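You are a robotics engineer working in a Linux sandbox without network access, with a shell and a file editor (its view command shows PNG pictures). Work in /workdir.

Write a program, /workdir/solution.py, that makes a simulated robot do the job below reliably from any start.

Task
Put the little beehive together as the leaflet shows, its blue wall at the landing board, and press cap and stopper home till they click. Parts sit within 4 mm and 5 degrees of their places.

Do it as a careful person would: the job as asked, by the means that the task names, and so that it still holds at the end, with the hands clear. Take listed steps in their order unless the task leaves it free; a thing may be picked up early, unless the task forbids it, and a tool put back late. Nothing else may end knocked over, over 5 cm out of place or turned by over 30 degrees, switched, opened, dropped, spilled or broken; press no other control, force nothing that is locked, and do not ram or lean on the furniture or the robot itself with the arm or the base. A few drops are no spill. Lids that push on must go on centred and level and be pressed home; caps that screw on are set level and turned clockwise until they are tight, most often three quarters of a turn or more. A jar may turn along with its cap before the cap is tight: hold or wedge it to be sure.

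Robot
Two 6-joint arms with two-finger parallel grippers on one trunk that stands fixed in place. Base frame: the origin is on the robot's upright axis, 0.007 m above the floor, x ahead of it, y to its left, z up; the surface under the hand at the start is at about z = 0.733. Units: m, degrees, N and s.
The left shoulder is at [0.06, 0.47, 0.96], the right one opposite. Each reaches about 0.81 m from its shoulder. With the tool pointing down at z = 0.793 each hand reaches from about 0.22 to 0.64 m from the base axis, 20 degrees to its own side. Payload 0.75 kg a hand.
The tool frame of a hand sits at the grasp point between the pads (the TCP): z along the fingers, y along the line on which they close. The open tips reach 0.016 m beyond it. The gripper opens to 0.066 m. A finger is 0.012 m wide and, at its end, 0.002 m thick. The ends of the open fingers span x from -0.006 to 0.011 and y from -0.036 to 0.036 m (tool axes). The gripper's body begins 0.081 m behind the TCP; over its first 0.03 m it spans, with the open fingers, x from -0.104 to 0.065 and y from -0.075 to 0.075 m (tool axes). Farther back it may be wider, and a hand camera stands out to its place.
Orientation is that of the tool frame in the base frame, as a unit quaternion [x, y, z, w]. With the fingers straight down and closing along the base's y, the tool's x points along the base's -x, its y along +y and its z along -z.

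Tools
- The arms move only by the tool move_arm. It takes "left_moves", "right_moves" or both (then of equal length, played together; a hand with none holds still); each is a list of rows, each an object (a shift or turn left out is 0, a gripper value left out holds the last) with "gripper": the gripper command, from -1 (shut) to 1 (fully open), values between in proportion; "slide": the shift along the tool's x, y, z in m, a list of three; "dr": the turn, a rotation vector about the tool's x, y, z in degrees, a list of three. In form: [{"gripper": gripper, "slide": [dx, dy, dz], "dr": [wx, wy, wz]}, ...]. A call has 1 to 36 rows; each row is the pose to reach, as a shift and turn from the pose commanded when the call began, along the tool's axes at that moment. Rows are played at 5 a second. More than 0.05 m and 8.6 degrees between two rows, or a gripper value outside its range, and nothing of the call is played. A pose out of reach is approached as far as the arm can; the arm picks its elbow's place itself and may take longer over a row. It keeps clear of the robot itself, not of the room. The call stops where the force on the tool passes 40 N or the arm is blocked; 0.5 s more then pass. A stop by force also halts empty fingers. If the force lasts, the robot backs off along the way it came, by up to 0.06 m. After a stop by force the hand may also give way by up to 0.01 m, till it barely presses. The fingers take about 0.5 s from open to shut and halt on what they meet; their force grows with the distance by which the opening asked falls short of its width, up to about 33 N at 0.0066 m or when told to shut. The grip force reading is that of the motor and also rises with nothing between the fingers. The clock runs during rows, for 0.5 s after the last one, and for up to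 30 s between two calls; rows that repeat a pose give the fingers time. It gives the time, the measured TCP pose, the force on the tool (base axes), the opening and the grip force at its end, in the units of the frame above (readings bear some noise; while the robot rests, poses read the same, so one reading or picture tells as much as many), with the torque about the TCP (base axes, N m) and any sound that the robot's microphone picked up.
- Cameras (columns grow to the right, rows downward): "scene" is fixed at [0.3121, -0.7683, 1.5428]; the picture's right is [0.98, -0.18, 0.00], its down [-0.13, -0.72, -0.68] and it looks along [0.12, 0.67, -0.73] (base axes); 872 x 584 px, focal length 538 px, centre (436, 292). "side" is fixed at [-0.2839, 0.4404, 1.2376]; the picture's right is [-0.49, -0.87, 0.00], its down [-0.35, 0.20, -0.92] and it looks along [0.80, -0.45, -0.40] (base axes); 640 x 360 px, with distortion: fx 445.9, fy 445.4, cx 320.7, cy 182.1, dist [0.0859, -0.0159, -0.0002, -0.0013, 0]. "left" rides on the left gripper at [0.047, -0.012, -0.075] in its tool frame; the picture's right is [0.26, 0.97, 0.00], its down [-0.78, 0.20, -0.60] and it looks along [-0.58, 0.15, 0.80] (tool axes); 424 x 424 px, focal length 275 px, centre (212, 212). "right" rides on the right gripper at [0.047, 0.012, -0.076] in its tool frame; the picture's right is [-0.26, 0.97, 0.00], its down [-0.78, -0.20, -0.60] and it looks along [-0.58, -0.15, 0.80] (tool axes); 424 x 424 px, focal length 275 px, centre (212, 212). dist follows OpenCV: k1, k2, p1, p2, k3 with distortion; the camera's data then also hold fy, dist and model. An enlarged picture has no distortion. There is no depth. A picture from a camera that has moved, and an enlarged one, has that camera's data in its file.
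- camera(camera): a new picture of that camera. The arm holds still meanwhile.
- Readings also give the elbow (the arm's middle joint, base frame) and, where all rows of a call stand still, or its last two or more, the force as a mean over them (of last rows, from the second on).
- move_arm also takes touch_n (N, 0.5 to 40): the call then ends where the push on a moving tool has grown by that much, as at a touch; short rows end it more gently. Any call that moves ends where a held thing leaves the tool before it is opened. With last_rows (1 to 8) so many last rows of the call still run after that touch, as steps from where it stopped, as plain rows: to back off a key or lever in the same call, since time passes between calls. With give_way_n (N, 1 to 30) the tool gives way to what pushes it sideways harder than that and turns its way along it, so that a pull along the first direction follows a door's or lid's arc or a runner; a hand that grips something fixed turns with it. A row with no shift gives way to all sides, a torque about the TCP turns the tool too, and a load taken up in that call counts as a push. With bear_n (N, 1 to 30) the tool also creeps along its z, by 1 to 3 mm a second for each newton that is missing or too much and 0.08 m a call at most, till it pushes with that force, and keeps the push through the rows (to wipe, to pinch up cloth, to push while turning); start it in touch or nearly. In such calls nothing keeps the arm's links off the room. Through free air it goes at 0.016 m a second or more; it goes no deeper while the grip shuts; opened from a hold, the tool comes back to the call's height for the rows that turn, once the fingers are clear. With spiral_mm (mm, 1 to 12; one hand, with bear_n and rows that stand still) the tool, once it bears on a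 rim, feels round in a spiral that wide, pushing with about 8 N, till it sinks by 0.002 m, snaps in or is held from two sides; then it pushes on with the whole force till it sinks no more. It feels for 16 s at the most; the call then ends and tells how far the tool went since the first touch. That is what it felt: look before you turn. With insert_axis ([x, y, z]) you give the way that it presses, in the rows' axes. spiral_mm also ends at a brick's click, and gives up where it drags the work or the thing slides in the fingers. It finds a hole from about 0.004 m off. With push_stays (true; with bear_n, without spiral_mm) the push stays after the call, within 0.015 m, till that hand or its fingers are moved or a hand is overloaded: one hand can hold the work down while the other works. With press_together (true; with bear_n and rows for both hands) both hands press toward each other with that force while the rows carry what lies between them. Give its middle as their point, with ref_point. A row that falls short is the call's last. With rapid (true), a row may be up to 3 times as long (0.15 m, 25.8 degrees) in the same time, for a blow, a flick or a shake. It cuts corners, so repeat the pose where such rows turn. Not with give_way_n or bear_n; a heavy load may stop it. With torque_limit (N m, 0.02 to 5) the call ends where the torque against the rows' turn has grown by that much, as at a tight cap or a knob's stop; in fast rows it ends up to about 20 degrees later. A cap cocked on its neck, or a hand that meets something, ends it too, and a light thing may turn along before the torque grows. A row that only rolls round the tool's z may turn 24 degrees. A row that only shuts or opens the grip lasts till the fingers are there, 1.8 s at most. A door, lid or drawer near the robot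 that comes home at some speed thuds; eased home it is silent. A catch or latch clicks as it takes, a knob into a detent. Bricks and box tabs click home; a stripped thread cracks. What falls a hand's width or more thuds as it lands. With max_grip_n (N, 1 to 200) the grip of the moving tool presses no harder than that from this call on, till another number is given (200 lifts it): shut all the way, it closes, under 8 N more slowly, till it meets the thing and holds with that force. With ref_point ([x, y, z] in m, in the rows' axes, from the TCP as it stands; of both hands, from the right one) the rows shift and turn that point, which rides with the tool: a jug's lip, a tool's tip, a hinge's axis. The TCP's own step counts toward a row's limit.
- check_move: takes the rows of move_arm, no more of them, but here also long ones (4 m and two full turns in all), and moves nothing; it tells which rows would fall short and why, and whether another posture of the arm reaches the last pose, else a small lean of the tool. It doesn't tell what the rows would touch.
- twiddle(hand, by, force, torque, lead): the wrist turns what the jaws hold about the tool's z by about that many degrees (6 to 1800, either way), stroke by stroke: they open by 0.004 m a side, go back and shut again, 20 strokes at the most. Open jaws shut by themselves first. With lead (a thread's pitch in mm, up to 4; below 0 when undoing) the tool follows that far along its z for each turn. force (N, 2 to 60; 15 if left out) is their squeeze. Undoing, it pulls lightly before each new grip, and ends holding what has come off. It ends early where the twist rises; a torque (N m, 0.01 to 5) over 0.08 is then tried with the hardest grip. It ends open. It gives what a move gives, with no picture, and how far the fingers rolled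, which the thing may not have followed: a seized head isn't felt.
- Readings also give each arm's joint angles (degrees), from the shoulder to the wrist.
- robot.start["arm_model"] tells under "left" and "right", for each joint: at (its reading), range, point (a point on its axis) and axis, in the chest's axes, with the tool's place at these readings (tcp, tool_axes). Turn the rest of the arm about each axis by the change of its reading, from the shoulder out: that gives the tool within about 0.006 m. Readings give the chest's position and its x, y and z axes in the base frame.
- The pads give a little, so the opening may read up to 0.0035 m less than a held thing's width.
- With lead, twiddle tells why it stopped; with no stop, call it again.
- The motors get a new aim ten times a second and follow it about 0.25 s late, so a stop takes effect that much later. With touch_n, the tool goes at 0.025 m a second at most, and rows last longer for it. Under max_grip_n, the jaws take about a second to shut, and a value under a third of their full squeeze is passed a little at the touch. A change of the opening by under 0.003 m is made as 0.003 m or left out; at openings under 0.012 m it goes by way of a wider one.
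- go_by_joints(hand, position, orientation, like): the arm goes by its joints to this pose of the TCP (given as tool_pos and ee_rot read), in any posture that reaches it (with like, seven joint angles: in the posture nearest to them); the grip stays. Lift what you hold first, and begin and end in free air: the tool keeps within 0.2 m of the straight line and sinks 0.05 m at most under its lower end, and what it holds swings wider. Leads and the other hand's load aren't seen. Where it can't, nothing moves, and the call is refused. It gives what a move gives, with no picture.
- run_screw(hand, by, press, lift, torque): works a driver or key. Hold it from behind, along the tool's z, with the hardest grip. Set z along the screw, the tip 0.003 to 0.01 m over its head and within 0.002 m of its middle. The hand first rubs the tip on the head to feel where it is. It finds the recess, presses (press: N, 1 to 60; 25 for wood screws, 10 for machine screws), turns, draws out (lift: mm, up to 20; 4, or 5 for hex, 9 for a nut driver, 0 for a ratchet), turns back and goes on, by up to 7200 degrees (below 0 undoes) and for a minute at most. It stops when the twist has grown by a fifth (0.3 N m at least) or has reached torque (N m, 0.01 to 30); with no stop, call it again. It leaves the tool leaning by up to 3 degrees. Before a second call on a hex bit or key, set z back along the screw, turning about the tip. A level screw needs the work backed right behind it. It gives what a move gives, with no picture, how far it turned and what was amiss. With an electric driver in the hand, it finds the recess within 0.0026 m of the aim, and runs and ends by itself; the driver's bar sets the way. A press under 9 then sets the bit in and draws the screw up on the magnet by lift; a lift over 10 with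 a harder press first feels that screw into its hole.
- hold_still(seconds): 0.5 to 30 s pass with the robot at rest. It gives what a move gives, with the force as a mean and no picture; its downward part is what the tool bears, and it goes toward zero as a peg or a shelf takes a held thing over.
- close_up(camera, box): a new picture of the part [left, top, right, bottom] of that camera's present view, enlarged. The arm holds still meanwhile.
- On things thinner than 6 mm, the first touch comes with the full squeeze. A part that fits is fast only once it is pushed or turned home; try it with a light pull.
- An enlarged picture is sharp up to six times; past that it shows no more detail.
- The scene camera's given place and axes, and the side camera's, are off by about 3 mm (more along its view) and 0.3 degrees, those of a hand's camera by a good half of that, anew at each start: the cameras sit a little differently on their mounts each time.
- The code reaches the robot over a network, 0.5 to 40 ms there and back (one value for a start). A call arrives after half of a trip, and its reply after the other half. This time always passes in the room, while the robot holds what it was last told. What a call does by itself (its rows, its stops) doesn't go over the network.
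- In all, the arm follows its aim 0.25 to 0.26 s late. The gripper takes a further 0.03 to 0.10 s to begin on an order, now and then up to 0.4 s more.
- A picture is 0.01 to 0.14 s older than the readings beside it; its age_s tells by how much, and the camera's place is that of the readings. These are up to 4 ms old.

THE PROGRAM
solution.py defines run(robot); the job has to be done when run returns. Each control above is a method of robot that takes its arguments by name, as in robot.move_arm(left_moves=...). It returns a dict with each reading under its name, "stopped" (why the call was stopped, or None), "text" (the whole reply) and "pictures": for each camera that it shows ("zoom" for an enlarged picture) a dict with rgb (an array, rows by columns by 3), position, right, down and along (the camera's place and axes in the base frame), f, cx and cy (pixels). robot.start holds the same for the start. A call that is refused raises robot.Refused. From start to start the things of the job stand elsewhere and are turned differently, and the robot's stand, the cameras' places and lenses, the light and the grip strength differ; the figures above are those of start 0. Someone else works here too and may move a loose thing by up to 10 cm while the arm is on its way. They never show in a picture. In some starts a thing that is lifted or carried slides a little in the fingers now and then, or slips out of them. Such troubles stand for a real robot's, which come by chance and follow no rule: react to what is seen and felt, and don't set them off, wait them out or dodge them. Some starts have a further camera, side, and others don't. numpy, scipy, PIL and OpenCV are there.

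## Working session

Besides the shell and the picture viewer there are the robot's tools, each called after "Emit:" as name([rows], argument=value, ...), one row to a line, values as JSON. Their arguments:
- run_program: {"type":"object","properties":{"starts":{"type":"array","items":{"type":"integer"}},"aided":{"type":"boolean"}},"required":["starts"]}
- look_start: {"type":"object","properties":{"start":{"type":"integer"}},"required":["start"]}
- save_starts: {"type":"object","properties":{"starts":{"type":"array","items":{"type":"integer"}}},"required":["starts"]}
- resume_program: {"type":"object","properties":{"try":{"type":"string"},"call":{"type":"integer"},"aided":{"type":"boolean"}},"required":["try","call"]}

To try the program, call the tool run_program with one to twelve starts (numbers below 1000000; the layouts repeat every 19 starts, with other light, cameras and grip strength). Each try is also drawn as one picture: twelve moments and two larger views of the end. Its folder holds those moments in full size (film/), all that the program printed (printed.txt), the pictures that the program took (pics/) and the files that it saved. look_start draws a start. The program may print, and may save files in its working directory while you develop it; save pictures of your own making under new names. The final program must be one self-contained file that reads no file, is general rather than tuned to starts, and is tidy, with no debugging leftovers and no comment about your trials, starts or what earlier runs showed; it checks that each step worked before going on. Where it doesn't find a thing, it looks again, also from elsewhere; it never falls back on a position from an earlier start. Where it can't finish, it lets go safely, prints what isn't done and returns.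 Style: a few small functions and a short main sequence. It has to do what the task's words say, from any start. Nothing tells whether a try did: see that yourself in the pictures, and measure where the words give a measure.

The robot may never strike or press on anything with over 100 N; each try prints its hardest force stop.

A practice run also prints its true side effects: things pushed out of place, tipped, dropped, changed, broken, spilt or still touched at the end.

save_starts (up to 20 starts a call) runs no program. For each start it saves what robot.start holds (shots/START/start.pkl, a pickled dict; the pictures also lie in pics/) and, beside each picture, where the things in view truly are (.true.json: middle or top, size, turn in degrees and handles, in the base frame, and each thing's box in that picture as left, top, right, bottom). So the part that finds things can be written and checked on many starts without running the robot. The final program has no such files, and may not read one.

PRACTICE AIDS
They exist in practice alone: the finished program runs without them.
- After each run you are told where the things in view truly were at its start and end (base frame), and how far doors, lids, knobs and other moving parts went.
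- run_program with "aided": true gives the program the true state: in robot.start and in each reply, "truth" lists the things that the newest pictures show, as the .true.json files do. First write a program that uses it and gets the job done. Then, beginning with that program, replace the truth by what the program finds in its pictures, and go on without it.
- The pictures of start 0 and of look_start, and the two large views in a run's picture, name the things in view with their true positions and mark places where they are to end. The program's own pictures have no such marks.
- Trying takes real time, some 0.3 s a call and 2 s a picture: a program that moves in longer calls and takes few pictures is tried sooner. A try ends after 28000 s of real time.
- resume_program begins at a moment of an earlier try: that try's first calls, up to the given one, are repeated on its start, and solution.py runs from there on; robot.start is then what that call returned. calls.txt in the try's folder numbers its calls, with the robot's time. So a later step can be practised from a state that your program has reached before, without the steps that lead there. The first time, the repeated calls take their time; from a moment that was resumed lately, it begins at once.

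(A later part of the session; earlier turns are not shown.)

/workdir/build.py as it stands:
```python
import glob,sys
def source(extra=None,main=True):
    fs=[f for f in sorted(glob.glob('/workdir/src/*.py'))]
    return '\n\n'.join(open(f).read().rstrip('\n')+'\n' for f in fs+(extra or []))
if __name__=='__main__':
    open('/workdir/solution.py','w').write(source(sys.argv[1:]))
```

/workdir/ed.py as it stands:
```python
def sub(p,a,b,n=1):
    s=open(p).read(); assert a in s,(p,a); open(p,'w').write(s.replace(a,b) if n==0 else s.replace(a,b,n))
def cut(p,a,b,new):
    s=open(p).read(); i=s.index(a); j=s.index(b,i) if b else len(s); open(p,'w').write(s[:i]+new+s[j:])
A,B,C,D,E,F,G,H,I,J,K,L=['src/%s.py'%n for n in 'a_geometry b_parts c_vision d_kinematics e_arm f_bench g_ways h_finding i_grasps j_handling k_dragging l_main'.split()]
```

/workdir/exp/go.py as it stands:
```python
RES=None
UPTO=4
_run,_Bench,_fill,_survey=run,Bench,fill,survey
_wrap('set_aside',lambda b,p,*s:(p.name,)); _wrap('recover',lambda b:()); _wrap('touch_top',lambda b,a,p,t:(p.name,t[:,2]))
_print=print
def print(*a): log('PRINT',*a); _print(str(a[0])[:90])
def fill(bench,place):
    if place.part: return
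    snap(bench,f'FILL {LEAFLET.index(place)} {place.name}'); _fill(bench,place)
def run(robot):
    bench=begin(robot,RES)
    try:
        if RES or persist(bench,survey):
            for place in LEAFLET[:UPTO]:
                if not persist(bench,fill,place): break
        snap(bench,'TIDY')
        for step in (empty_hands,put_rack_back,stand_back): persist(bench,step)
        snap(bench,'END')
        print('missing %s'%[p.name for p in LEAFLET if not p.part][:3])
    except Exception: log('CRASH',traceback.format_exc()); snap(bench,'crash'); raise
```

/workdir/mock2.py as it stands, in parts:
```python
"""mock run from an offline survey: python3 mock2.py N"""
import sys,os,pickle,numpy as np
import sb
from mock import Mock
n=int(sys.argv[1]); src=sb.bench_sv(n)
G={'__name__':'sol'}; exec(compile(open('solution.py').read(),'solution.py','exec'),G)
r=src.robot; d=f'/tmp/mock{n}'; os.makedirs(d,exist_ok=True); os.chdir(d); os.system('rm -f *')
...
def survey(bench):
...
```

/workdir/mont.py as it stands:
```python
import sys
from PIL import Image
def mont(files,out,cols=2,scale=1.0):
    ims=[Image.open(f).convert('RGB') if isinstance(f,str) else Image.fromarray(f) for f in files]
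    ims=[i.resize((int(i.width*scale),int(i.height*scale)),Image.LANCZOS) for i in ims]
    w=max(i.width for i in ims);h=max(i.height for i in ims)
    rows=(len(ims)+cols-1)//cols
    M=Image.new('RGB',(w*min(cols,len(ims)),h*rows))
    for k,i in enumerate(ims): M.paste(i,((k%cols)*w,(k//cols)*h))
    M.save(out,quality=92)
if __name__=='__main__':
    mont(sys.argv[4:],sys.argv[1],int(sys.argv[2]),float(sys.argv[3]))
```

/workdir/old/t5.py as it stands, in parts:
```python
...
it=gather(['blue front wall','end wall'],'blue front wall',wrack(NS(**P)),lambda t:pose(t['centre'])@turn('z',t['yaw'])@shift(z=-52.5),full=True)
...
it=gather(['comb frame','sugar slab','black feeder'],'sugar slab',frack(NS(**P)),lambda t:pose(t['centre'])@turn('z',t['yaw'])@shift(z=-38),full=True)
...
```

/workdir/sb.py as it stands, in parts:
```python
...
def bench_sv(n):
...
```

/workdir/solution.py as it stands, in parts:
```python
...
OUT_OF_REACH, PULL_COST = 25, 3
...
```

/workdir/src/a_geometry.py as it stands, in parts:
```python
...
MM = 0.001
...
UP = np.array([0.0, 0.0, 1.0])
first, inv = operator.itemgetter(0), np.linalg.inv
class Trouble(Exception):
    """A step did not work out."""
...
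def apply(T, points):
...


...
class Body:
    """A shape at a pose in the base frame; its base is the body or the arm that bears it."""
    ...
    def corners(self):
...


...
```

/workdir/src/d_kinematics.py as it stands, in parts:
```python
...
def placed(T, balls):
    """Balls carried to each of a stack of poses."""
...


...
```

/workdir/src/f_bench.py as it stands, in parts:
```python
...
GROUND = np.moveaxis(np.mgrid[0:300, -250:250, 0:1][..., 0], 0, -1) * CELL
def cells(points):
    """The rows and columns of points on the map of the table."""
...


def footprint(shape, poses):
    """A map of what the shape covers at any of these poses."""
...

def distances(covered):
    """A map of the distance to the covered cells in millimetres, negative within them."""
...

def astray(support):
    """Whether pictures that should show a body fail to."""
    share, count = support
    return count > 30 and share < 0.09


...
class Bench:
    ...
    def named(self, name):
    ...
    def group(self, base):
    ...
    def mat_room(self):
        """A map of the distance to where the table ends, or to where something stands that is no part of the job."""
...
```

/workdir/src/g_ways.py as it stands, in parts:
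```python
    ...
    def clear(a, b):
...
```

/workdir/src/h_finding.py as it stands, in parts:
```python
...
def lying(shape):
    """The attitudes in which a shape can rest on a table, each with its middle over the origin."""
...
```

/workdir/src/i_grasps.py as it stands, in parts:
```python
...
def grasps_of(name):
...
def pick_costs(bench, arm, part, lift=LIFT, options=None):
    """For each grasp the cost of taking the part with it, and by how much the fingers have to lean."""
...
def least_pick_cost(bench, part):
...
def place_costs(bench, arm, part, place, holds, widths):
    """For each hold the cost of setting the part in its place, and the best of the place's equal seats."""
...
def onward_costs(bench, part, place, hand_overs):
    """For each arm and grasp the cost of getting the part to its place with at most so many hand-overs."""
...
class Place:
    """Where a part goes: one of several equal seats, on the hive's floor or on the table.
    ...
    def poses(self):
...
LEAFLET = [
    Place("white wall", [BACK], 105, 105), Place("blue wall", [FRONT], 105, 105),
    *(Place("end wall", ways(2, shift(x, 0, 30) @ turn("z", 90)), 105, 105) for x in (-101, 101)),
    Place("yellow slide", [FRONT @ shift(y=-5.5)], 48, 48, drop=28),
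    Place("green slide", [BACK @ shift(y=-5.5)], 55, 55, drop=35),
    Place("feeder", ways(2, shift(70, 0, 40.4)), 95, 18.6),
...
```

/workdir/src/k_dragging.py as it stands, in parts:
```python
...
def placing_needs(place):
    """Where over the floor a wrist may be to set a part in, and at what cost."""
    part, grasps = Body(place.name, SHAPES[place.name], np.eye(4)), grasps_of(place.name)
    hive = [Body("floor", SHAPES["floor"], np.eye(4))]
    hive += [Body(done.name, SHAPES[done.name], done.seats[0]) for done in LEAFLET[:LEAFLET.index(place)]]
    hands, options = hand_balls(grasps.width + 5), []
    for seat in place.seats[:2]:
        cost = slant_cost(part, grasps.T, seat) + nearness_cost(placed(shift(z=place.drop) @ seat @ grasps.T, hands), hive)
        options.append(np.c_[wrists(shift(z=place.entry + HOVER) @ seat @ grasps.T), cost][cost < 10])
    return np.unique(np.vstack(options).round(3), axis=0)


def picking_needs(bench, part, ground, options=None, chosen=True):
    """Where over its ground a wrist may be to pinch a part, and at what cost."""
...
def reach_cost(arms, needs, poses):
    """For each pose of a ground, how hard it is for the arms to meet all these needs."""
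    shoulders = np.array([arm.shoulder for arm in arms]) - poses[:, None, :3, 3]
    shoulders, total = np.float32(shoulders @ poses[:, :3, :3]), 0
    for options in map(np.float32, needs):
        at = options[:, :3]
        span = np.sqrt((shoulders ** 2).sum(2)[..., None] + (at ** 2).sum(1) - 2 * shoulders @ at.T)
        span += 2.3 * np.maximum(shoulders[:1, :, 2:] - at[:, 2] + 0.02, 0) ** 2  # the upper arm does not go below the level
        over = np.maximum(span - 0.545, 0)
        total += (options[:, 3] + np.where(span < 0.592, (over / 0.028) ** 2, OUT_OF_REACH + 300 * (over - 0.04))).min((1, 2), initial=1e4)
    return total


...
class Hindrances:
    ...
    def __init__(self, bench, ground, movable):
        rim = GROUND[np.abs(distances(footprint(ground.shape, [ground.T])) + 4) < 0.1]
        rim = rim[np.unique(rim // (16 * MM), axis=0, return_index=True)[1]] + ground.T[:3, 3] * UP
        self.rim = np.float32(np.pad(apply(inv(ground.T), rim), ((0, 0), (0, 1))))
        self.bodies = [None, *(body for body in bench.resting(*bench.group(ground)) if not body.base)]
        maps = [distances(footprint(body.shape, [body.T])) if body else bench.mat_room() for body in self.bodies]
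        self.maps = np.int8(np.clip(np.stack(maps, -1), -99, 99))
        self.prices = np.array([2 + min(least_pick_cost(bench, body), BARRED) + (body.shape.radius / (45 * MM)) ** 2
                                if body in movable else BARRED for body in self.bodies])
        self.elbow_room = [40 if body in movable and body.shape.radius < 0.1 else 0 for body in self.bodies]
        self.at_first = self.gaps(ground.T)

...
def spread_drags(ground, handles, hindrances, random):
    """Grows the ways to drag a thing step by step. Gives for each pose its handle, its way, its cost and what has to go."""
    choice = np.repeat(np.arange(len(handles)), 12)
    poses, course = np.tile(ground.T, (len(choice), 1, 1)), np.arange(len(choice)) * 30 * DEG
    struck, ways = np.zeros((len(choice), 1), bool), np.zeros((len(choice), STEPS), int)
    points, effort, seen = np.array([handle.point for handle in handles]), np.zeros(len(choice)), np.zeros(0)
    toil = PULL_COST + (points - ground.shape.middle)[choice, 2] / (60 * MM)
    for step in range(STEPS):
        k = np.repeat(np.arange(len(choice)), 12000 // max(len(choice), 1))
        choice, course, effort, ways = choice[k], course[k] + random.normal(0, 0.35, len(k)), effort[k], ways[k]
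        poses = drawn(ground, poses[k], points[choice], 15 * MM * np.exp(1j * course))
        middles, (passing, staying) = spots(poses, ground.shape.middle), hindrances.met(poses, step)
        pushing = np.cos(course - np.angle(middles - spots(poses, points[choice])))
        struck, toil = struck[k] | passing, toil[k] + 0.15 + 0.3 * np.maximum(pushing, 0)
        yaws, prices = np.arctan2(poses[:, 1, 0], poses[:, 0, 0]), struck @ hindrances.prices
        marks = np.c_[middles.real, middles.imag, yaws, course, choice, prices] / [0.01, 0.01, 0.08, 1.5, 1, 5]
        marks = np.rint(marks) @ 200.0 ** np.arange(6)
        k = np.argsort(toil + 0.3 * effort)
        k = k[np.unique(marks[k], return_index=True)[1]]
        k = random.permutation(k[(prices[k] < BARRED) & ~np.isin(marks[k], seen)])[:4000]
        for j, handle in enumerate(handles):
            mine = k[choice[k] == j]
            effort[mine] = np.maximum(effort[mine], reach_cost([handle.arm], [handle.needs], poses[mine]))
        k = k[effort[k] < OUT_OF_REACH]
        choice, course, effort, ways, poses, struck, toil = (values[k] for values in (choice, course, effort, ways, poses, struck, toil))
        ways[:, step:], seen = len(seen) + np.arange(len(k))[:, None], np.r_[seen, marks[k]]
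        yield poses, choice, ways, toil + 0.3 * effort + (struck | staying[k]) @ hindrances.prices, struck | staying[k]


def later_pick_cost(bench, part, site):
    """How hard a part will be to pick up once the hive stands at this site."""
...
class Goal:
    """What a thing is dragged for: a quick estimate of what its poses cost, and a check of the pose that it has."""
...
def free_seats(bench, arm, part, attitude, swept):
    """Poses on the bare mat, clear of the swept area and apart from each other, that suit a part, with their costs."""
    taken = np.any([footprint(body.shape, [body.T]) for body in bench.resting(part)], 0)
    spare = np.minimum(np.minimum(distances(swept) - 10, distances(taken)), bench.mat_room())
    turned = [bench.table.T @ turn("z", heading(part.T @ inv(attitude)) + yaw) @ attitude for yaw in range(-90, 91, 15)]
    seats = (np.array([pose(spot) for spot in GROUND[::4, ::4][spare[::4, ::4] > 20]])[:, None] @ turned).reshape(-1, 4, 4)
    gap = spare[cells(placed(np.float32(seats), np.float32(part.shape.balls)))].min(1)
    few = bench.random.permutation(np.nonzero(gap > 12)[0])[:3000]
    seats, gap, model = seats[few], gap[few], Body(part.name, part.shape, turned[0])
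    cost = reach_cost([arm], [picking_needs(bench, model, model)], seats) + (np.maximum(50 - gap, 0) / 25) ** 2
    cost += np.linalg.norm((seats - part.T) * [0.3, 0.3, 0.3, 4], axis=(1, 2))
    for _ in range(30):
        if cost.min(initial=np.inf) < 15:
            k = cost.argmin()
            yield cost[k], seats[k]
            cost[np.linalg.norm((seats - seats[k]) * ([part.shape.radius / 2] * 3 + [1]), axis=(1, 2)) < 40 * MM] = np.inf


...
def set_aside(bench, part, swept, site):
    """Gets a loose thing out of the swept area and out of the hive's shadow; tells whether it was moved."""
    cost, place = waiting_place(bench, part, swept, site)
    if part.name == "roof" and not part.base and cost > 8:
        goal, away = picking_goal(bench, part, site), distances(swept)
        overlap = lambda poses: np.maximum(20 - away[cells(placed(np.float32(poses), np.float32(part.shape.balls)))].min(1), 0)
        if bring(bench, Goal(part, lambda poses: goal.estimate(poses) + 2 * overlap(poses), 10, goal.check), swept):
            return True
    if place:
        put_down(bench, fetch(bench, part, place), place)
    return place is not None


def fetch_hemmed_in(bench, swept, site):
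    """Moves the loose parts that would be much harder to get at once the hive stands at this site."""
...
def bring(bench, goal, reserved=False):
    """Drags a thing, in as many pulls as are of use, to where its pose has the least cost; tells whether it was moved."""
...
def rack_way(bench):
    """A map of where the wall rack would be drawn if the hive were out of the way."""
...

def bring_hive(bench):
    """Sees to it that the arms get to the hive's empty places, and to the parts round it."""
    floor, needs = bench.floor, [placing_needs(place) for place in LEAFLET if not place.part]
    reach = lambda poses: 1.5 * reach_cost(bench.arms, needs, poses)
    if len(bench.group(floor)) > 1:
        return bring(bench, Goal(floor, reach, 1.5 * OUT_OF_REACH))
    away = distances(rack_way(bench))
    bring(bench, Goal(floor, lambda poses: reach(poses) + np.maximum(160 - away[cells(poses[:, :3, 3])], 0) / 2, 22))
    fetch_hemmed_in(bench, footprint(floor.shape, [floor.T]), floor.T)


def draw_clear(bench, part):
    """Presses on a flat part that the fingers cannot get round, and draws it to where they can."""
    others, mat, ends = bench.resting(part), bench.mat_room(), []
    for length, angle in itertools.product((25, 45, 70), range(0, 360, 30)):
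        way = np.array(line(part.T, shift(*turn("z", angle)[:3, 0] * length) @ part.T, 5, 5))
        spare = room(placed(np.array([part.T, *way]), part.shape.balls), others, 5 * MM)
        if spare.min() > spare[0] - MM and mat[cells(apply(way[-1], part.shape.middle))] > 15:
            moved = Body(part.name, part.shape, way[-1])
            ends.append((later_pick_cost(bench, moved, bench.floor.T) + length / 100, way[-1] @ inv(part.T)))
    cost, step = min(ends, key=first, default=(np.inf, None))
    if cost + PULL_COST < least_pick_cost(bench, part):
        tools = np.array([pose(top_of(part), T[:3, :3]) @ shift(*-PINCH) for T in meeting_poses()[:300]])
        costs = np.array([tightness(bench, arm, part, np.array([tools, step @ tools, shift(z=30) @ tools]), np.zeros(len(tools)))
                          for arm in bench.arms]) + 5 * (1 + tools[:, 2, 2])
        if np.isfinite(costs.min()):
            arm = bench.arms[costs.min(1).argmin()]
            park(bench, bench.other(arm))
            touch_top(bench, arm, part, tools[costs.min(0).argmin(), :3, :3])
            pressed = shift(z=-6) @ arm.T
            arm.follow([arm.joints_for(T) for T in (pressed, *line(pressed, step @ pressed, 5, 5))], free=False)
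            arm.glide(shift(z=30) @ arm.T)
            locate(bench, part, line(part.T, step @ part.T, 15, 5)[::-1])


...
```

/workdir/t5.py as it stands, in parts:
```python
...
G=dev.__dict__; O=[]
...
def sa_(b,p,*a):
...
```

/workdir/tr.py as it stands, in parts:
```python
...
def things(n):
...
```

View /workdir/v/a.jpg

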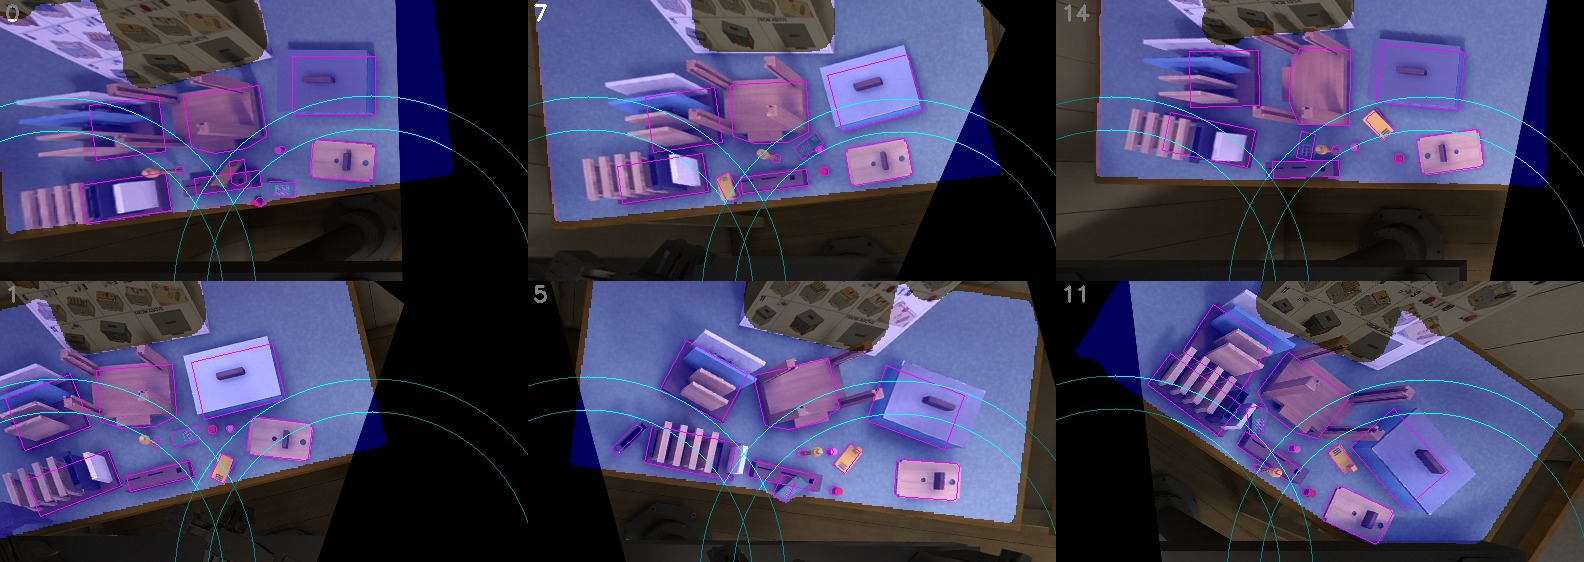

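```bash
cd /workdir && cat > t13.py <<'E'
exec(open('t5.py').read().split("for n in map")[0])
np.set_printoptions(precision=1)
def dbg(bench,part,swept,site):
    r=sa_(bench,part,swept,site)
    if not r:
      for arm in bench.arms:
        picks=pick_costs(bench, arm, part)[0]
        g=grasps_of(part.name); lean=pick_costs(bench, arm, part)[1]; s=picks<picks.min()+6
        print(n,part.name,arm.side,'picks',np.sort(picks)[:5],lean[s][:8],g.width[s][:8],'up',part.T[2,:3],'z',(part.corners[:,2].min()-bench.table.T[2,3])*1e3)
        for att in lying(part.shape)[:4]:
          model=Body(part.name,part.shape,bench.table.T@att); print('  att',att[2,:3],len(picking_needs(bench,model,model)))
          for cost, seat in itertools.islice(free_seats(bench, arm, part, att, swept), 0,30,10):
            place = Place(part.name, [seat], entry=10)
            print('   %.1f'%cost,seat[:2,3]*1e3,'place %.1f'%place_costs(bench, arm, part, place, g.T[s], g.width[s])[0].min(initial=99),'later %.1f'%later_pick_cost(bench, Body(part.name, part.shape, seat), site))
      raise Trouble('')
    return r
G['set_aside']=dbg
for n in map(int,sys.argv[1:]):
    bench=bench_sv(n)
    try: bring_hive(bench)
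    except Trouble: pass
E
(python3 t13.py 5 > /tmp/a.txt 2>&1 & python3 t13.py 7 > /tmp/b.txt 2>&1; wait; cat /tmp/a.txt /tmp/b.txt)
```

```text
5 yellow slide left picks [inf inf inf inf inf] [] [] up [-0. -1. -0.] z 0.5442310228226388
  att [0.  1.  0.2] 529
   2.7 [612.3 303.3] place 99.0 later 0.0
   3.0 [641.1 368.1] place 99.0 later 0.0
   3.2 [630.3 376.1] place 99.0 later 0.1
  att [ 0. -1. -0.] 605
   2.6 [582.9 312.9] place 99.0 later 0.1
   2.9 [506.7 409.6] place 99.0 later 0.0
   3.2 [600.5 430.2] place 99.0 later 0.0
  att [ 0.  0. -1.] 933
   2.0 [463.2 -16.1] place 99.0 later 0.1
   2.7 [625.2 319.9] place 99.0 later 0.0
   2.9 [565.  286.2] place 99.0 later 0.0
5 yellow slide right picks [0. 0. 0. 0. 0.] [0. 0. 0. 0. 0. 0. 0. 0.] [15. 15. 15. 15. 15. 15. 15. 15.] up [-0. -1. -0.] z 0.5442310228226388
  att [0.  1.  0.2] 529
   1.9 [ 465.1 -687.9] place 99.0 later 0.0
   2.2 [ 360.1 -777.1] place 99.0 later 0.0
   2.4 [ 574.7 -798.2] place 99.0 later 0.0
  att [ 0. -1. -0.] 605
   1.6 [ 433.6 -690.7] place 0.3 later 0.0
   1.9 [ 442.7 -742.4] place 0.3 later 0.0
   2.1 [ 495.7 -783.5] place 0.4 later 0.1
  att [ 0.  0. -1.] 933
   1.7 [ 671.2 -368.1] place 99.0 later 0.0
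   1.9 [ 312.1 -342.8] place 2.9 later 0.0
   2.0 [ 683.  -382.2] place 99.0 later 0.2
7 green slide left picks [inf inf inf inf inf] [] [] up [ 0.3 -0.9  0. ] z -3.374718970068691
  att [0.  1.  0.2] 529
   3.1 [424.5 466.2] place 99.0 later 0.0
   12.7 [464.2 414.7] place 99.0 later 0.0
  att [ 0. -1.  0.] 595
   2.1 [506.9 345.1] place 99.0 later 0.0
   2.4 [512. 416.] place 99.0 later 0.0
   2.6 [576. 448.] place 99.0 later 0.0
  att [ 0.  0. -1.] 933
   1.3 [456.1  -6.9] place 99.0 later 0.0
   2.3 [616.6 357. ] place 99.0 later 0.0
   2.5 [712.1 263.1] place 99.0 later 2.1
7 green slide right picks [1.2 1.8 inf inf inf] [ 0. -5.] [15.7 15.7] up [ 0.3 -0.9  0. ] z -3.374718970068691
  att [0.  1.  0.2] 529
   2.4 [ 806.  -344.8] place 99.0 later 1.8
   7.8 [ 730.2 -416.5] place 99.0 later inf
  att [ 0. -1.  0.] 595
   2.5 [ 763.3 -304.3] place 99.0 later inf
   8.1 [ 715.2 -344.3] place 99.0 later inf
  att [ 0.  0. -1.] 933
   1.3 [456.1  -8.9] place 99.0 later 0.1
   2.6 [470.4 -19.2] place 99.0 later 0.0
   3.5 [ 747.2 -241.6] place 99.0 later 0.9
```

```bash
cd /workdir && cat > t14.py <<'E'
exec(open('t5.py').read().split("for n in map")[0])
np.set_printoptions(precision=1)
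_fs=free_seats; L=[]
def fs(bench,arm,part,att,swept):
    for c,s in _fs(bench,arm,part,att,swept):
        L.append((arm.side,part.name,att[2,:3],round(float(c),1),s[:3,3]*1e3)); yield c,s
G['free_seats']=fs
def dbg(bench,part,swept,site):
    L.clear(); r=sa_(bench,part,swept,site)
    if not r: print(len(L),*L[::7],sep='\n'); raise Trouble('')
    return r
G['set_aside']=dbg
try: bring_hive(bench_sv(5))
except Trouble: pass
E
python3 t14.py; grep -n "def heading" -A4 src/a_geometry.py
```

```text
58
('right', 'yellow slide', array([0. , 1. , 0.2]), 1.8, array([ 465.1, -687.9,  744.7]))
('right', 'yellow slide', array([0. , 1. , 0.2]), 2.0, array([ 440.5, -750.4,  744.7]))
('right', 'yellow slide', array([0. , 1. , 0.2]), 2.2, array([ 313.6, -784.5,  744.7]))
('right', 'yellow slide', array([0. , 1. , 0.2]), 2.3, array([ 648.7, -739.7,  744.7]))
('right', 'yellow slide', array([0. , 1. , 0.2]), 2.5, array([ 792.5, -526.4,  744.7]))
('left', 'yellow slide', array([ 0., -1., -0.]), 4.0, array([502.9, 392.9, 741.8]))
('left', 'yellow slide', array([ 0., -1., -0.]), 5.0, array([555.8, 479.8, 741.8]))
('left', 'yellow slide', array([ 0., -1., -0.]), 7.4, array([761.1, 423.1, 741.8]))
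('left', 'yellow slide', array([ 0., -1., -0.]), 11.2, array([809.1, 439.1, 741.8]))
89:def heading(T):
90-    return np.arctan2(T[1, 0], T[0, 0]) / DEG
91-
92-
93-def grid(x, y, z):
```

```bash
cd /workdir && cat > /tmp/e.py <<'E'
from ed import *
sub(K,'''    cost = reach_cost([arm], [picking_needs(bench, model, model)], seats) + (np.maximum(50 - gap, 0) / 25) ** 2
    cost += np''','''    cost = reach_cost([arm], [picking_needs(bench, model, bench.table)], seats @ inv(model.T) @ bench.table.T)
    cost += (np.maximum(50 - gap, 0) / 25) ** 2 + np''')
sub(K,'''    """For each pose of a ground, how hard it is for the arms to meet all these needs."""
''','''    """For each pose of a level ground, how hard it is for the arms to meet all these needs."""
    if len(poses) > 2000:
        return np.concatenate([reach_cost(arms, needs, half) for half in np.array_split(poses, 2)])
''')
sub(K,'toil[k] + 0.15 + 0.3 * np.maximum(pushing, 0)','toil[k] + 0.1 + 0.04 * step + 0.3 * np.maximum(pushing, 0)')
sub(K,'2 + min(least_pick_cost(bench, body), BARRED) + (body.shape.radius / (45 * MM)) ** 2','3 + min(least_pick_cost(bench, body), BARRED) + (body.shape.radius / (38 * MM)) ** 2')
sub(K,'''        rim = GROUND[np.abs(distances(footprint(ground.shape, [ground.T])) + 4) < 0.1]
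        rim = rim[np.unique(rim // (16 * MM), axis=0, return_index=True)[1]] + ground.T[:3, 3] * UP
        self.rim = np.float32(np.pad(apply(inv(ground.T), rim), ((0, 0), (0, 1))))
''','''        self.rim = outline(ground.shape, ground.T)
''')
sub(F,'''def astray(''','''def outline(shape, T):
    """Points of a shape's frame, as balls of no size, round what it covers of the table in this attitude."""
    points = apply(T, shape.corners)
    corners = points[cv2.convexHull(np.float32(points[:, :2]), returnPoints=False)[:, 0]]
    sides = [np.linspace(a, b, int(np.linalg.norm(b - a) / (15 * MM)) + 2)[1:] for a, b in zip(corners, np.roll(corners, 1, 0))]
    return np.float32(np.pad(apply(inv(T), np.vstack(sides)), ((0, 0), (0, 1))))


def astray(''')
sub(K,'placed(np.float32(seats), np.float32(part.shape.balls))','placed(np.float32(seats), outline(part.shape, attitude))')
sub(K,'placed(np.float32(poses), np.float32(part.shape.balls))','placed(np.float32(poses), outline(part.shape, part.T))')
E
PYTHONPATH=$PYTHONPATH:/workdir python3 /tmp/e.py; ./p5
```

```text
0 19s d 0.47 rack 0 0 
    floor 13.9 [-109 -257 -17] 23 of 23  [crow 0] [roof 5] [gree 0] [cap 1] right floor l 0
1 19s d 0.52 rack 0 0 
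    floor 24.5 [-91 2 -52] 9 of 15  [cage 0] [gree 1] left floor l 0 
    floor 23.4 [-40 37 -26] 7 of 7  left floor l 0 
    draw roof [-61 -35]
2 21s d 0.50 yello 0>6 | rack 29 6 
    wall rack 7.6 [-58 1 -17] 5 of 5  right end wall l 18 
    wall rack 0.0 [29 -7 12] 3 of 3  right wall rack l -5
3 21s d 0.46 rack 30 8 
    floor 13.7 [ -78 -240 17] 20 of 20  [roof 0] right floor l 0 
    wall rack 7.0 [ -3 -70 41] 9 of 9  left end wall l 18 
    wall rack 0.0 [ 0 43 -33] 7 of 7  left wall rack l 0
4 17s d 0.55 cage inf>1 | rack 0 0 
    floor 34.8 [ -48 -121 -3] 10 of 10  [gree 0] [yell 0] [cap 2] right floor l 0
5 30s d 0.49 rack 29 14 
    floor 19.2 [-130 -70 -28] 15 of 15  [cage 0] [yell 0] [cap 1] right floor l 0 
    wall rack 6.3 [ -9 83 -50] 11 of 11  left end wall l 18 
    wall rack 0.0 [ 3 -58 36] 8 of 8  left wall rack l 0
6 30s d 0.47 rack 29 13 
    floor 17.3 [-114 -97 14] 14 of 14  [stop 0] [cap 1] right floor l 0 
    wall rack 6.6 [ -8 80 -44] 10 of 10  left end wall l 18 
    draw yellow slide [-22 12] 
    wall rack 0.0 [ 7 -54 31] 7 of 7  left wall rack l 0
7 16s d 0.47 rack 0 0 
    floor 14.0 [-123 -247 -12] 21 of 21  [crow 0] [roof 3] [stop 0] [gree 3] [cap 1] right floor l 0
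8 24s d 0.45 rack 27 14 
    floor 13.7 [-131 -343 5] 26 of 26  [crow 0] [roof 2] right floor l 0 
    wall rack 3.5 [-27 9 14] 3 of 3  left blue wall l 18
9 31s d 0.46 rack 38 8 
    floor 13.8 [ -54 -130 16] 11 of 11  [roof 0] [gree 0] right floor l 0 
    wall rack 6.5 [-52 -84 -16] 3 of 7  right blue wall l 18
10 31s d 0.49 rack 27 14 
    floor 25.8 [-55 -42 13] 6 of 6  [cage 0] [cap 1] right floor l 0 
    floor 18.5 [-6 -4 -4] 1 of 1  right floor l 0 
    wall rack 6.1 [-23 18 14] 3 of 3  left blue wall l 18
11 36s d 0.45 end w inf>0 | rack 119 79 
    floor 13.4 [-156 -153 15] 16 of 16  [roof 0] [yell 1] right floor l 0 
    wall rack 141.8 [ 53 36 -42] 12 of 17 try 4 3540  left end wall l 39 
    wall rack 100.0 [ 35 20 -32] 9 of 21 try 3 4750  left end wall l 39 
    wall rack 135.9 [ 70 40 -41] 4 of 10 try 6 5421  left end wall l 25 
    wall rack 122.5 [ 45 27 -31] 7 of 7 try 3 4552  left end wall l 18 
    wall rack 57.0 [ 4 57 -25] 6 of 6 try 15 3971  left blue wall l 32 
    wall rack 35.4 [-12 1 -4] 1 of 1 try 9 2178  left white wall l 18
12 12s d 0.53 rack 0 0
13 23s d 0.54 yello 1>inf | rack 0 0 
    floor 38.5 [ -62 -149 58] 20 of 20  [cage 0] [cap 1] [gree 3] right floor l 0
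14 26s d 0.49 rack 122 42 
    floor 24.0 [-161 -171 -3] 20 of 20  
    roof 4.8 [ -52 -127 0] 10 of 10  right roof l -20 [stop 0] [yell 0] [cage 0] [cap 1] right floor z118 lean 0 
    wall rack 19.4 [ -24 -121 39] 10 of 12 try 1 1942  left end wall l 18 
    wall rack 17.1 [-16 1 9] 2 of 2  left white wall l 32
15 27s d 0.48 rack 25 16 
    floor 14.7 [-92 -21 25] 10 of 10  [cap 1] right floor l 0 
    wall rack 5.5 [ 24 78 -44] 10 of 10  left end wall l 18 
    wall rack 0.0 [-16 -60 29] 7 of 7  left wall rack l 0
16 27s d 0.53 rack 28 14 
    floor 26.5 [-104 -151 -16] 13 of 13  [roof 0] [gree 0] [cap 1] right floor l 0 
    wall rack 3.6 [ -0 -23 14] 3 of 3  left end wall l 18
17 31s d 0.45 rack 27 14 
    floor 23.5 [-105 -160 -52] 19 of 19  [crow 0] [gree 1] [cap 1] right floor l 0 
    floor 16.1 [ -6 -15 7] 2 of 2  right floor l 0 
    wall rack 0.7 [-25 14 14] 3 of 3  left blue wall l 18
18 22s d 0.48 rack 172 77 
    floor 18.4 [-110 -84 -46] 15 of 15  right floor l 0 
    wall rack 13.1 [-113 -105 80] 6 of 19  left end wall l 39 
    wall rack 13.0 [-90 -84 55] 13 of 14  left end wall l 18
```

```bash
cd /workdir; cat tr.py; cat > t16.py <<'E'
from tr import *
import numpy as np,collections
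D=collections.defaultdict(list)
for n in range(95):
    T=things(n)
    for t in (T.values() if isinstance(T,dict) else T):
        c=np.array(t['centre']); d=min(np.hypot(c[0]-.06,c[1]-s) for s in(.47,-.47)); D[t['name']].append((round(d,3),n))
for k,v in D.items(): v.sort(reverse=True); print(k,len(v),[(float(a),b) for a,b in v[:7]],'median',v[len(v)//2][0])
E
python3 t16.py
```

```text
import json,glob,sys
def things(n):
    out={}
    for f in sorted(glob.glob(f'shots/{n}/pics/*.true.json')):
        for t in json.load(open(f))['things']:
            out[(t['name'],tuple(t.get('centre',t.get('top'))))]=t
    return list(out.values())
if __name__=='__main__':
    import collections
    D=collections.defaultdict(list)
    for n in range(19):
        for t in things(n): D[t['name']].append((n,t))
    for k,v in D.items():
        print(k,v[0][1]['size'], [x for x in v[0][1] if x not in('name','centre','size','yaw','tilt','foot_top_z','box')])
        if k in('comb frame','end wall','white back wall'): continue
        print('  '+' | '.join(f"{n}:{t['centre'][0]:.2f},{t['centre'][1]:.2f},{t['centre'][2]:.3f} {t['yaw']:.0f}"+(f" t{t['tilt']}" if t['tilt'] else '') for n,t in v))
hive floor 95 [(0.708, 90), (0.708, 71), (0.708, 52), (0.708, 14), (0.691, 18), (0.688, 89), (0.688, 51)] median 0.628
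blue front wall 95 [(0.801, 37), (0.788, 87), (0.788, 68), (0.788, 30), (0.788, 11), (0.768, 77), (0.75, 90)] median 0.661
white back wall 95 [(0.851, 37), (0.838, 87), (0.838, 68), (0.838, 30), (0.838, 11), (0.818, 77), (0.794, 90)] median 0.708
end wall 190 [(0.755, 37), (0.742, 87), (0.742, 68), (0.742, 30), (0.742, 11), (0.722, 77), (0.713, 37)] median 0.6
yellow entrance slide 95 [(0.589, 73), (0.589, 35), (0.589, 16), (0.586, 89), (0.586, 51), (0.586, 13), (0.564, 20)] median 0.488
green vent slide 95 [(0.631, 87), (0.631, 68), (0.631, 30), (0.631, 11), (0.577, 90), (0.577, 71), (0.577, 52)] median 0.489
comb frame 380 [(0.628, 87), (0.628, 68), (0.628, 30), (0.628, 11), (0.624, 37), (0.613, 87), (0.613, 68)] median 0.439
black feeder 95 [(0.658, 85), (0.658, 66), (0.658, 28), (0.658, 9), (0.651, 47), (0.584, 87), (0.584, 68)] median 0.496
sugar slab 95 [(0.598, 90), (0.598, 71), (0.598, 52), (0.598, 14), (0.59, 34), (0.59, 15), (0.586, 50)] median 0.521
crown board 95 [(0.559, 20), (0.537, 39), (0.495, 58), (0.495, 1), (0.438, 90), (0.438, 71), (0.438, 52)] median 0.326
queen cage 95 [(0.738, 42), (0.738, 23), (0.693, 80), (0.693, 61), (0.693, 4), (0.618, 73), (0.618, 35)] median 0.515
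hive roof 95 [(0.774, 20), (0.716, 39), (0.71, 58), (0.71, 1), (0.707, 18), (0.658, 90), (0.658, 71)] median 0.545
```

```bash
cd /workdir && cat > t14.py <<'E'
exec(open('t5.py').read().split("for n in map")[0])
np.set_printoptions(precision=2)
bench=bench_sv(13); bring_hive(bench); fl=bench.floor
for place in LEAFLET[:5]:
    place.base=fl; part=max([b for b in bench.named(place.name) if b.base is not fl],key=lambda b:b.T[0,3])
    print(place.name,reach_cost(bench.arms,[placing_needs(place)],fl.T[None]),[c.min() for c in onward_costs(bench,part,place,0).values()])
    if place is LEAFLET[4]: break
    part.T=place.poses()[0]; part.base=fl
print([float(reach_cost(bench.arms,[placing_needs(p)],fl.T[None]).round(1)[0]) for p in LEAFLET])
N=placing_needs(place); sh=apply(inv(fl.T),bench.arms[1].shoulder); d=np.linalg.norm(N[:,:3]-sh,axis=1); print(sh,np.c_[N,d][np.argsort(d)[:6]])
E
python3 t14.py;  python3 mont.py v/a.jpg 3 1 v/m{13,02,04,11,14,01}.png
```

```text
white wall [0.] [np.float64(inf), np.float64(0.008270581281586054)]
blue wall [0.84] [np.float64(inf), np.float64(0.8568135117088016)]
end wall [2.58] [np.float64(inf), np.float64(1.8575880368454207)]
end wall [0.] [np.float64(inf), np.float64(0.00970983627391373)]
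yellow slide [7.52] [np.float64(inf), np.float64(inf)]
[0.0, 0.800000011920929, 2.5999999046325684, 0.0, 7.5, 0.0, 2.200000047683716, 1.899999976158142, 4.800000190734863, 0.800000011920929, 1.0, 0.4000000059604645, 0.6000000238418579, 1.5, 0.6000000238418579, 0.800000011920929, 0.20000000298023224]
[0.4  0.36 0.22] [[ 0.19 -0.18  0.16  6.5   0.58]
 [ 0.   -0.07  0.37  4.29  0.6 ]
 [ 0.   -0.08  0.37  3.84  0.61]
 [ 0.   -0.08  0.38  0.32  0.61]
 [ 0.   -0.08  0.38  0.09  0.62]
 [ 0.15 -0.23  0.16  6.34  0.64]]
```

View /workdir/v/a.jpg

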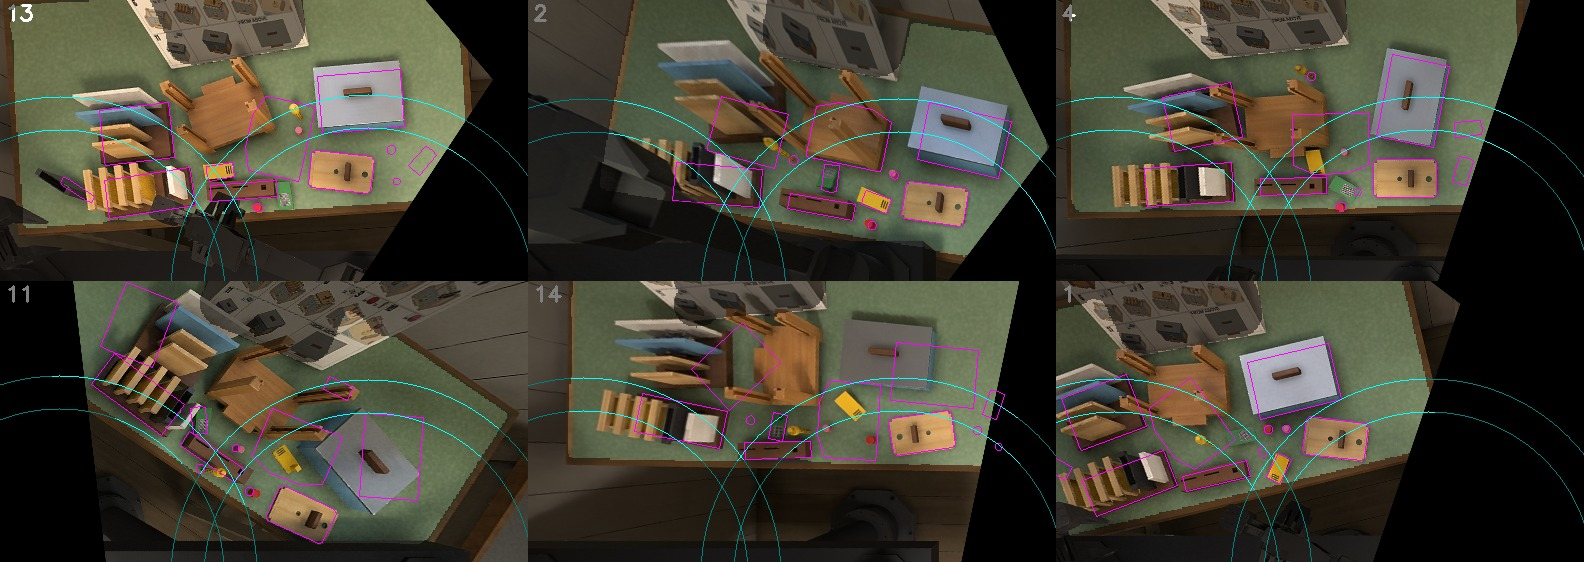

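```bash
cd /workdir && cat > /tmp/e.py <<'E'
from ed import *
sub(K,'cost][cost < 10])','cost][cost < cost.min() + 5])')
cut(K,'def bring_hive','def draw_clear','''def bring_hive(bench, part, place):
    """Sees to it that the arms get to the hive's empty places, this one above all, and to the parts round it."""
    floor, needs = bench.floor, [placing_needs(empty) for empty in LEAFLET if not empty.part]
    reach = lambda poses: 1.5 * reach_cost(bench.arms, needs, poses)
    check = lambda: 2 * min(OUT_OF_REACH, *map(np.min, onward_costs(bench, part, place, 0).values()))
    if len(bench.group(floor)) > 1:
        bring(bench, Goal(floor, reach, 1.8 * OUT_OF_REACH, check))
    else:
        away = distances(rack_way(bench))
        bring(bench, Goal(floor, lambda poses: reach(poses) + np.maximum(160 - away[cells(poses[:, :3, 3])], 0) / 2, 26, check))
        fetch_hemmed_in(bench, footprint(floor.shape, [floor.T]), floor.T)


''')
sub(L,'bring_hive(bench)','bring_hive(bench, part, place)')
sub('t5.py','bring_hive(bench)','bring_hive(bench,part,place)')
sub(K,'distances(taken)), bench.mat_room())','distances(taken)), bench.mat_room() - 15 + part.shape.radius / (6 * MM))')
E
PYTHONPATH=$PYTHONPATH:/workdir python3 /tmp/e.py; ./p5 | grep -v "^    wall rack" | sed 's/ [0-9]* of [0-9]* //; s/ [a-z]* floor l.*//' ; sed -i 's/^UPTO=.*/UPTO=17/' exp/go.py && python3 build.py exp/devkit.py exp/go.py; timeout 250 python3 mock2.py 14 | tail -5
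```

```text
0 23s d 0.47 rack 0 0 
    floor 13.9 [-109 -257 -17] [crow 0] [roof 5] [gree 1] [cap 1]
1 20s d 0.52 rack 0 0 
    floor 24.5 [-91 2 -52] [cage 0] [gree 1]
    floor 23.5 [-39 38 -26]
    draw roof [-61 -35]
2 23s d 0.50 yello 0>6 | rack 29 6 
3 25s d 0.46 rack 27 9 
    floor 13.7 [ -78 -240 17] [roof 0]
4 18s d 0.55 cage inf>1 | rack 0 0 
    floor 34.8 [ -48 -121 -3] [gree 0] [yell 0] [cap 1]
5 35s d 0.49 rack 29 14 
    floor 19.2 [-130 -70 -28] [cage 0] [yell 0] [cap 1]
6 32s d 0.47 rack 30 9 
    floor 17.3 [-114 -97 14] [stop 0] [cap 1]
    draw yellow slide [-22 12] 
7 18s d 0.47 rack 0 0 
    floor 14.0 [-123 -247 -12] [crow 0] [roof 3] [stop 0] [gree 3] [cap 1]
8 25s d 0.45 rack 30 16 
    floor 13.7 [-131 -343 5] [crow 0] [roof 2]
9 32s d 0.46 rack 38 8 
    floor 13.8 [ -54 -130 16] [roof 0] [gree 0]
10 31s d 0.50 yello 0>6 | rack 34 17 
    floor 25.8 [-55 -42 13] [cage 0] [cap 1]
11 36s d 0.45 rack 154 83 
    floor 13.4 [-156 -153 15] [roof 0] [yell 1]
12 11s d 0.53 rack 0 0
13 34s d 0.50 yello 0>6 | rack 0 0 
    floor 28.7 [ -97 -147 -15] [crow 0] [cage 0] [cap 1] [yell 1] [gree 3]
    floor 19.8 [-8 4 -4] [gree 0] right end wall l 0
14 26s d 0.49 rack 205 77 
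    floor 24.0 [-161 -171 -3] 
    roof 4.8 [ -52 -117 0] right roof l -20 [stop 0] [yell 0] [cage 0] [cap 1] right floor z118 lean 0 
15 29s d 0.48 rack 24 9 
    floor 14.7 [-92 -21 25] [cap 1]
16 28s d 0.53 rack 27 14 
    floor 26.5 [-104 -151 -16] [roof 0] [gree 0] [cap 1]
17 28s d 0.47 rack 27 14 
    floor 23.5 [-105 -160 -52] [crow 0] [gree 1] [cap 1]
18 23s d 0.48 rack 172 77 
    floor 18.4 [-110 -84 -46]
missing []
```

Emit:
run_program(starts=[114,128])

```text
start 114: the program ran to its end; ended at 1187 s after 1192 calls; force stops 0; side effects: mh gate on the floor; picture: runs/031_start114/film.png
truly, at the start (base frame, m): hive floor middle [0.588, -0.032, 0.813], turned -81.0 degrees; blue front wall middle [0.584, 0.265, 0.804], turned -83.0 degrees; white back wall middle [0.634, 0.272, 0.804], turned -83.0 degrees; end wall middle [0.539, 0.26, 0.804], turned -83.0 degrees; end wall middle [0.497, 0.254, 0.804], turned -83.0 degrees; yellow entrance slide middle [0.432, -0.069, 0.764], turned -85.0 degrees; green vent slide middle [0.382, -0.2, 0.748], turned 178.0 degrees; comb frame middle [0.338, 0.377, 0.794], turned -81.0 degrees; comb frame middle [0.345, 0.333, 0.794], turned -81.0 degrees; comb frame middle [0.352, 0.29, 0.794], turned -81.0 degrees; comb frame middle [0.359, 0.247, 0.794], turned -81.0 degrees; black feeder middle [0.366, 0.2, 0.794], turned -81.0 degrees; sugar slab middle [0.373, 0.155, 0.789], turned -81.0 degrees; crown board middle [0.467, -0.388, 0.757], turned -95.0 degrees; queen cage middle [0.439, 0.104, 0.78], turned 11.0 degrees; hive roof middle [0.695, -0.36, 0.779], turned -91.0 degrees
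truly, at the end (base frame, m): hive floor middle [0.454, -0.294, 0.813], turned -84.0 degrees; blue front wall middle [0.405, -0.298, 0.828], turned -84.0 degrees; white back wall middle [0.53, -0.286, 0.828], turned 96.0 degrees; end wall middle [0.457, -0.192, 0.828], turned 6.0 degrees; end wall middle [0.479, -0.393, 0.828], turned 6.0 degrees; yellow entrance slide middle [0.399, -0.528, 0.014], turned -25.0 degrees; green vent slide middle [0.755, -0.309, 0.748], turned -92.0 degrees; comb frame middle [0.338, 0.377, 0.794], turned -81.0 degrees; comb frame middle [0.345, 0.333, 0.794], turned -81.0 degrees; comb frame middle [0.352, 0.29, 0.794], turned -81.0 degrees; comb frame middle [0.359, 0.247, 0.794], turned -81.0 degrees; black feeder middle [0.366, 0.2, 0.794], turned -81.0 degrees; sugar slab middle [0.373, 0.155, 0.789], turned -81.0 degrees; crown board middle [0.512, -0.582, 0.757], turned -80.0 degrees; queen cage middle [0.439, 0.104, 0.78], turned 11.0 degrees; hive roof middle [0.737, -0.485, 0.779], turned -151.0 degrees
the yellow slide is not where it was
the fingers do not get round the blue wall
the yellow slide is not to be seen
the yellow slide is not to be seen
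the yellow slide is not to be seen
the yellow slide is not to be seen
the yellow slide is not to be seen
the yellow slide is not to be seen
the yellow slide is not to be seen
missing ['yellow slide', 'green slide', 'feeder']

start 128: the program ran to its end; ended at 921 s after 1129 calls; force stops 0; side effects: none; picture: runs/031_start128/film.png
truly, at the start (base frame, m): hive floor middle [0.591, -0.148, 0.804], turned 179.0 degrees; blue front wall middle [0.633, 0.14, 0.795], turned -89.0 degrees; white back wall middle [0.682, 0.141, 0.795], turned -89.0 degrees; end wall middle [0.587, 0.139, 0.795], turned -89.0 degrees; end wall middle [0.545, 0.139, 0.795], turned -89.0 degrees; yellow entrance slide middle [0.475, -0.328, 0.74], turned 131.0 degrees; green vent slide middle [0.409, -0.106, 0.746], turned -100.0 degrees; comb frame middle [0.45, 0.294, 0.785], turned -102.0 degrees; comb frame middle [0.442, 0.251, 0.785], turned -102.0 degrees; comb frame middle [0.433, 0.208, 0.785], turned -102.0 degrees; comb frame middle [0.424, 0.165, 0.785], turned -102.0 degrees; black feeder middle [0.415, 0.119, 0.785], turned -102.0 degrees; sugar slab middle [0.406, 0.073, 0.781], turned -102.0 degrees; crown board middle [0.392, -0.543, 0.748], turned 98.0 degrees; queen cage middle [0.398, -0.197, 0.772], turned 1.0 degrees; hive roof middle [0.618, -0.454, 0.771], turned -96.0 degrees
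truly, at the end (base frame, m): hive floor middle [0.491, -0.209, 0.804], turned 179.0 degrees; blue front wall middle [0.492, -0.16, 0.819], turned 179.0 degrees; white back wall middle [0.49, -0.286, 0.819], turned -1.0 degrees; end wall middle [0.592, -0.225, 0.819], turned -91.0 degrees; end wall middle [0.39, -0.221, 0.819], turned 89.0 degrees; yellow entrance slide middle [0.493, -0.145, 0.807], turned 179.0 degrees; green vent slide middle [0.49, -0.3, 0.807], turned -1.0 degrees; comb frame middle [0.451, 0.294, 0.785], turned -102.0 degrees; comb frame middle [0.442, 0.251, 0.785], turned -102.0 degrees; comb frame middle [0.434, 0.207, 0.785], turned -101.0 degrees; comb frame middle [0.425, 0.171, 0.786], turned -102.0 degrees; black feeder middle [0.318, 0.241, 0.749], turned 123.0 degrees; sugar slab middle [0.406, 0.073, 0.781], turned -102.0 degrees; crown board middle [0.392, -0.543, 0.748], turned 98.0 degrees; queen cage middle [0.425, -0.019, 0.772], turned 2.0 degrees; hive roof middle [0.618, -0.454, 0.771], turned -96.0 degrees
stopped in row 5 (right hand): the held thing left the tool; the commanded pose is now the
the yellow slide is not where it was
the yellow slide does not sit right
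stopped in row 4 (left hand): the held thing left the tool; the commanded pose is now the 
the feeder is out of reach
the feeder is out of reach
the feeder is out of reach
the feeder is out of reach
the feeder is out of reach
the feeder is out of reach
missing ['feeder', 'slab', 'frame']
```

```bash
cd /workdir; ./lq 031_start114 0 800 | grep -v "pulled\|mouth\|SEATED\|SET_IN" | head -70
```

```text
[103 92] SNAP FILL 0 white wall
[103 98] drag plan floor merit 13.8 from 547.5 [-108. -275.7 -13.8] 23 of 23 try 0 55279 ['roof', 'crown board', 'green slide', 'cap']
[103 98] SET_ASIDE crown board
[106 104] PINCH right crown board lean 0
[136 125] SET_ASIDE roof
[137 126] PINCH right roof lean -15
[169 149] SET_ASIDE green slide
[170 152] PINCH right green slide lean 0
[202 180] SET_ASIDE cap
[204 182] PINCH right cap lean 0
[236 206] PINCH right floor lean 0
[264 233] look floor 0.19/1748 moved [-3.2 0.3 -0.1 0. 0. 2. ] 4 views all 0.27
[267 236] look floor 0.17/1699 moved [-0.1 0. -0.2 0. 0. 0.1] 3 views all 0.24
[278 248] look yellow slide 0.15/202 moved [-15.2 -1. -12.4 -3.1 22.3 0.3] 2 views all 0.35
[289 259] look yellow slide 0.14/204 moved [-4.9 0.6 2.2 -0.6 2. -1.5] 2 views all 0.34
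[309 280] move_arm ['heard: thud']
[325 293] DRAGGED [-25.1 14. 0.3 0. 0. 11.3]
[327 299] PINCH left white wall lean 0
[350 324] PINCH right white wall lean 0
[360 337] look yellow slide 0.06/301 moved [-21.1 -3.6 -1.2 -0.7 11.8 -0.6] 3 views all 0.31
[360 337] PRINT the yellow slide is not where it was
[360 337] RECOVER
[378 360] look yellow slide 0.05/188 moved [-2.4 1.3 -0. 0.7 -6.2 0. ] 2 views all 0.35
[438 429] SNAP FILL 0 white wall
[439 434] PINCH right white wall lean 0
[487 484] SNAP FILL 1 blue wall
[487 485] look blue wall 0.00/0 moved [0. 0. 0. 0. 0. 0.] 0 views all 0.00
[488 489] PINCH left blue wall lean 0
[513 515] PINCH right blue wall lean 0
[528 532] PRINT the fingers do not get round the blue wall
[528 532] RECOVER
[590 621] SNAP FILL 1 blue wall
[591 623] PINCH right blue wall lean 0
[641 665] SNAP FILL 2 end wall
[644 669] PINCH left end wall lean 0
[667 689] PINCH right end wall lean 0
[716 731] SNAP FILL 3 end wall
[719 734] PINCH left end wall lean 0
[744 765] PINCH right end wall lean 0
[792 807] SNAP FILL 4 yellow slide
[792 807] PRINT the yellow slide is not to be seen
[792 807] RECOVER
```

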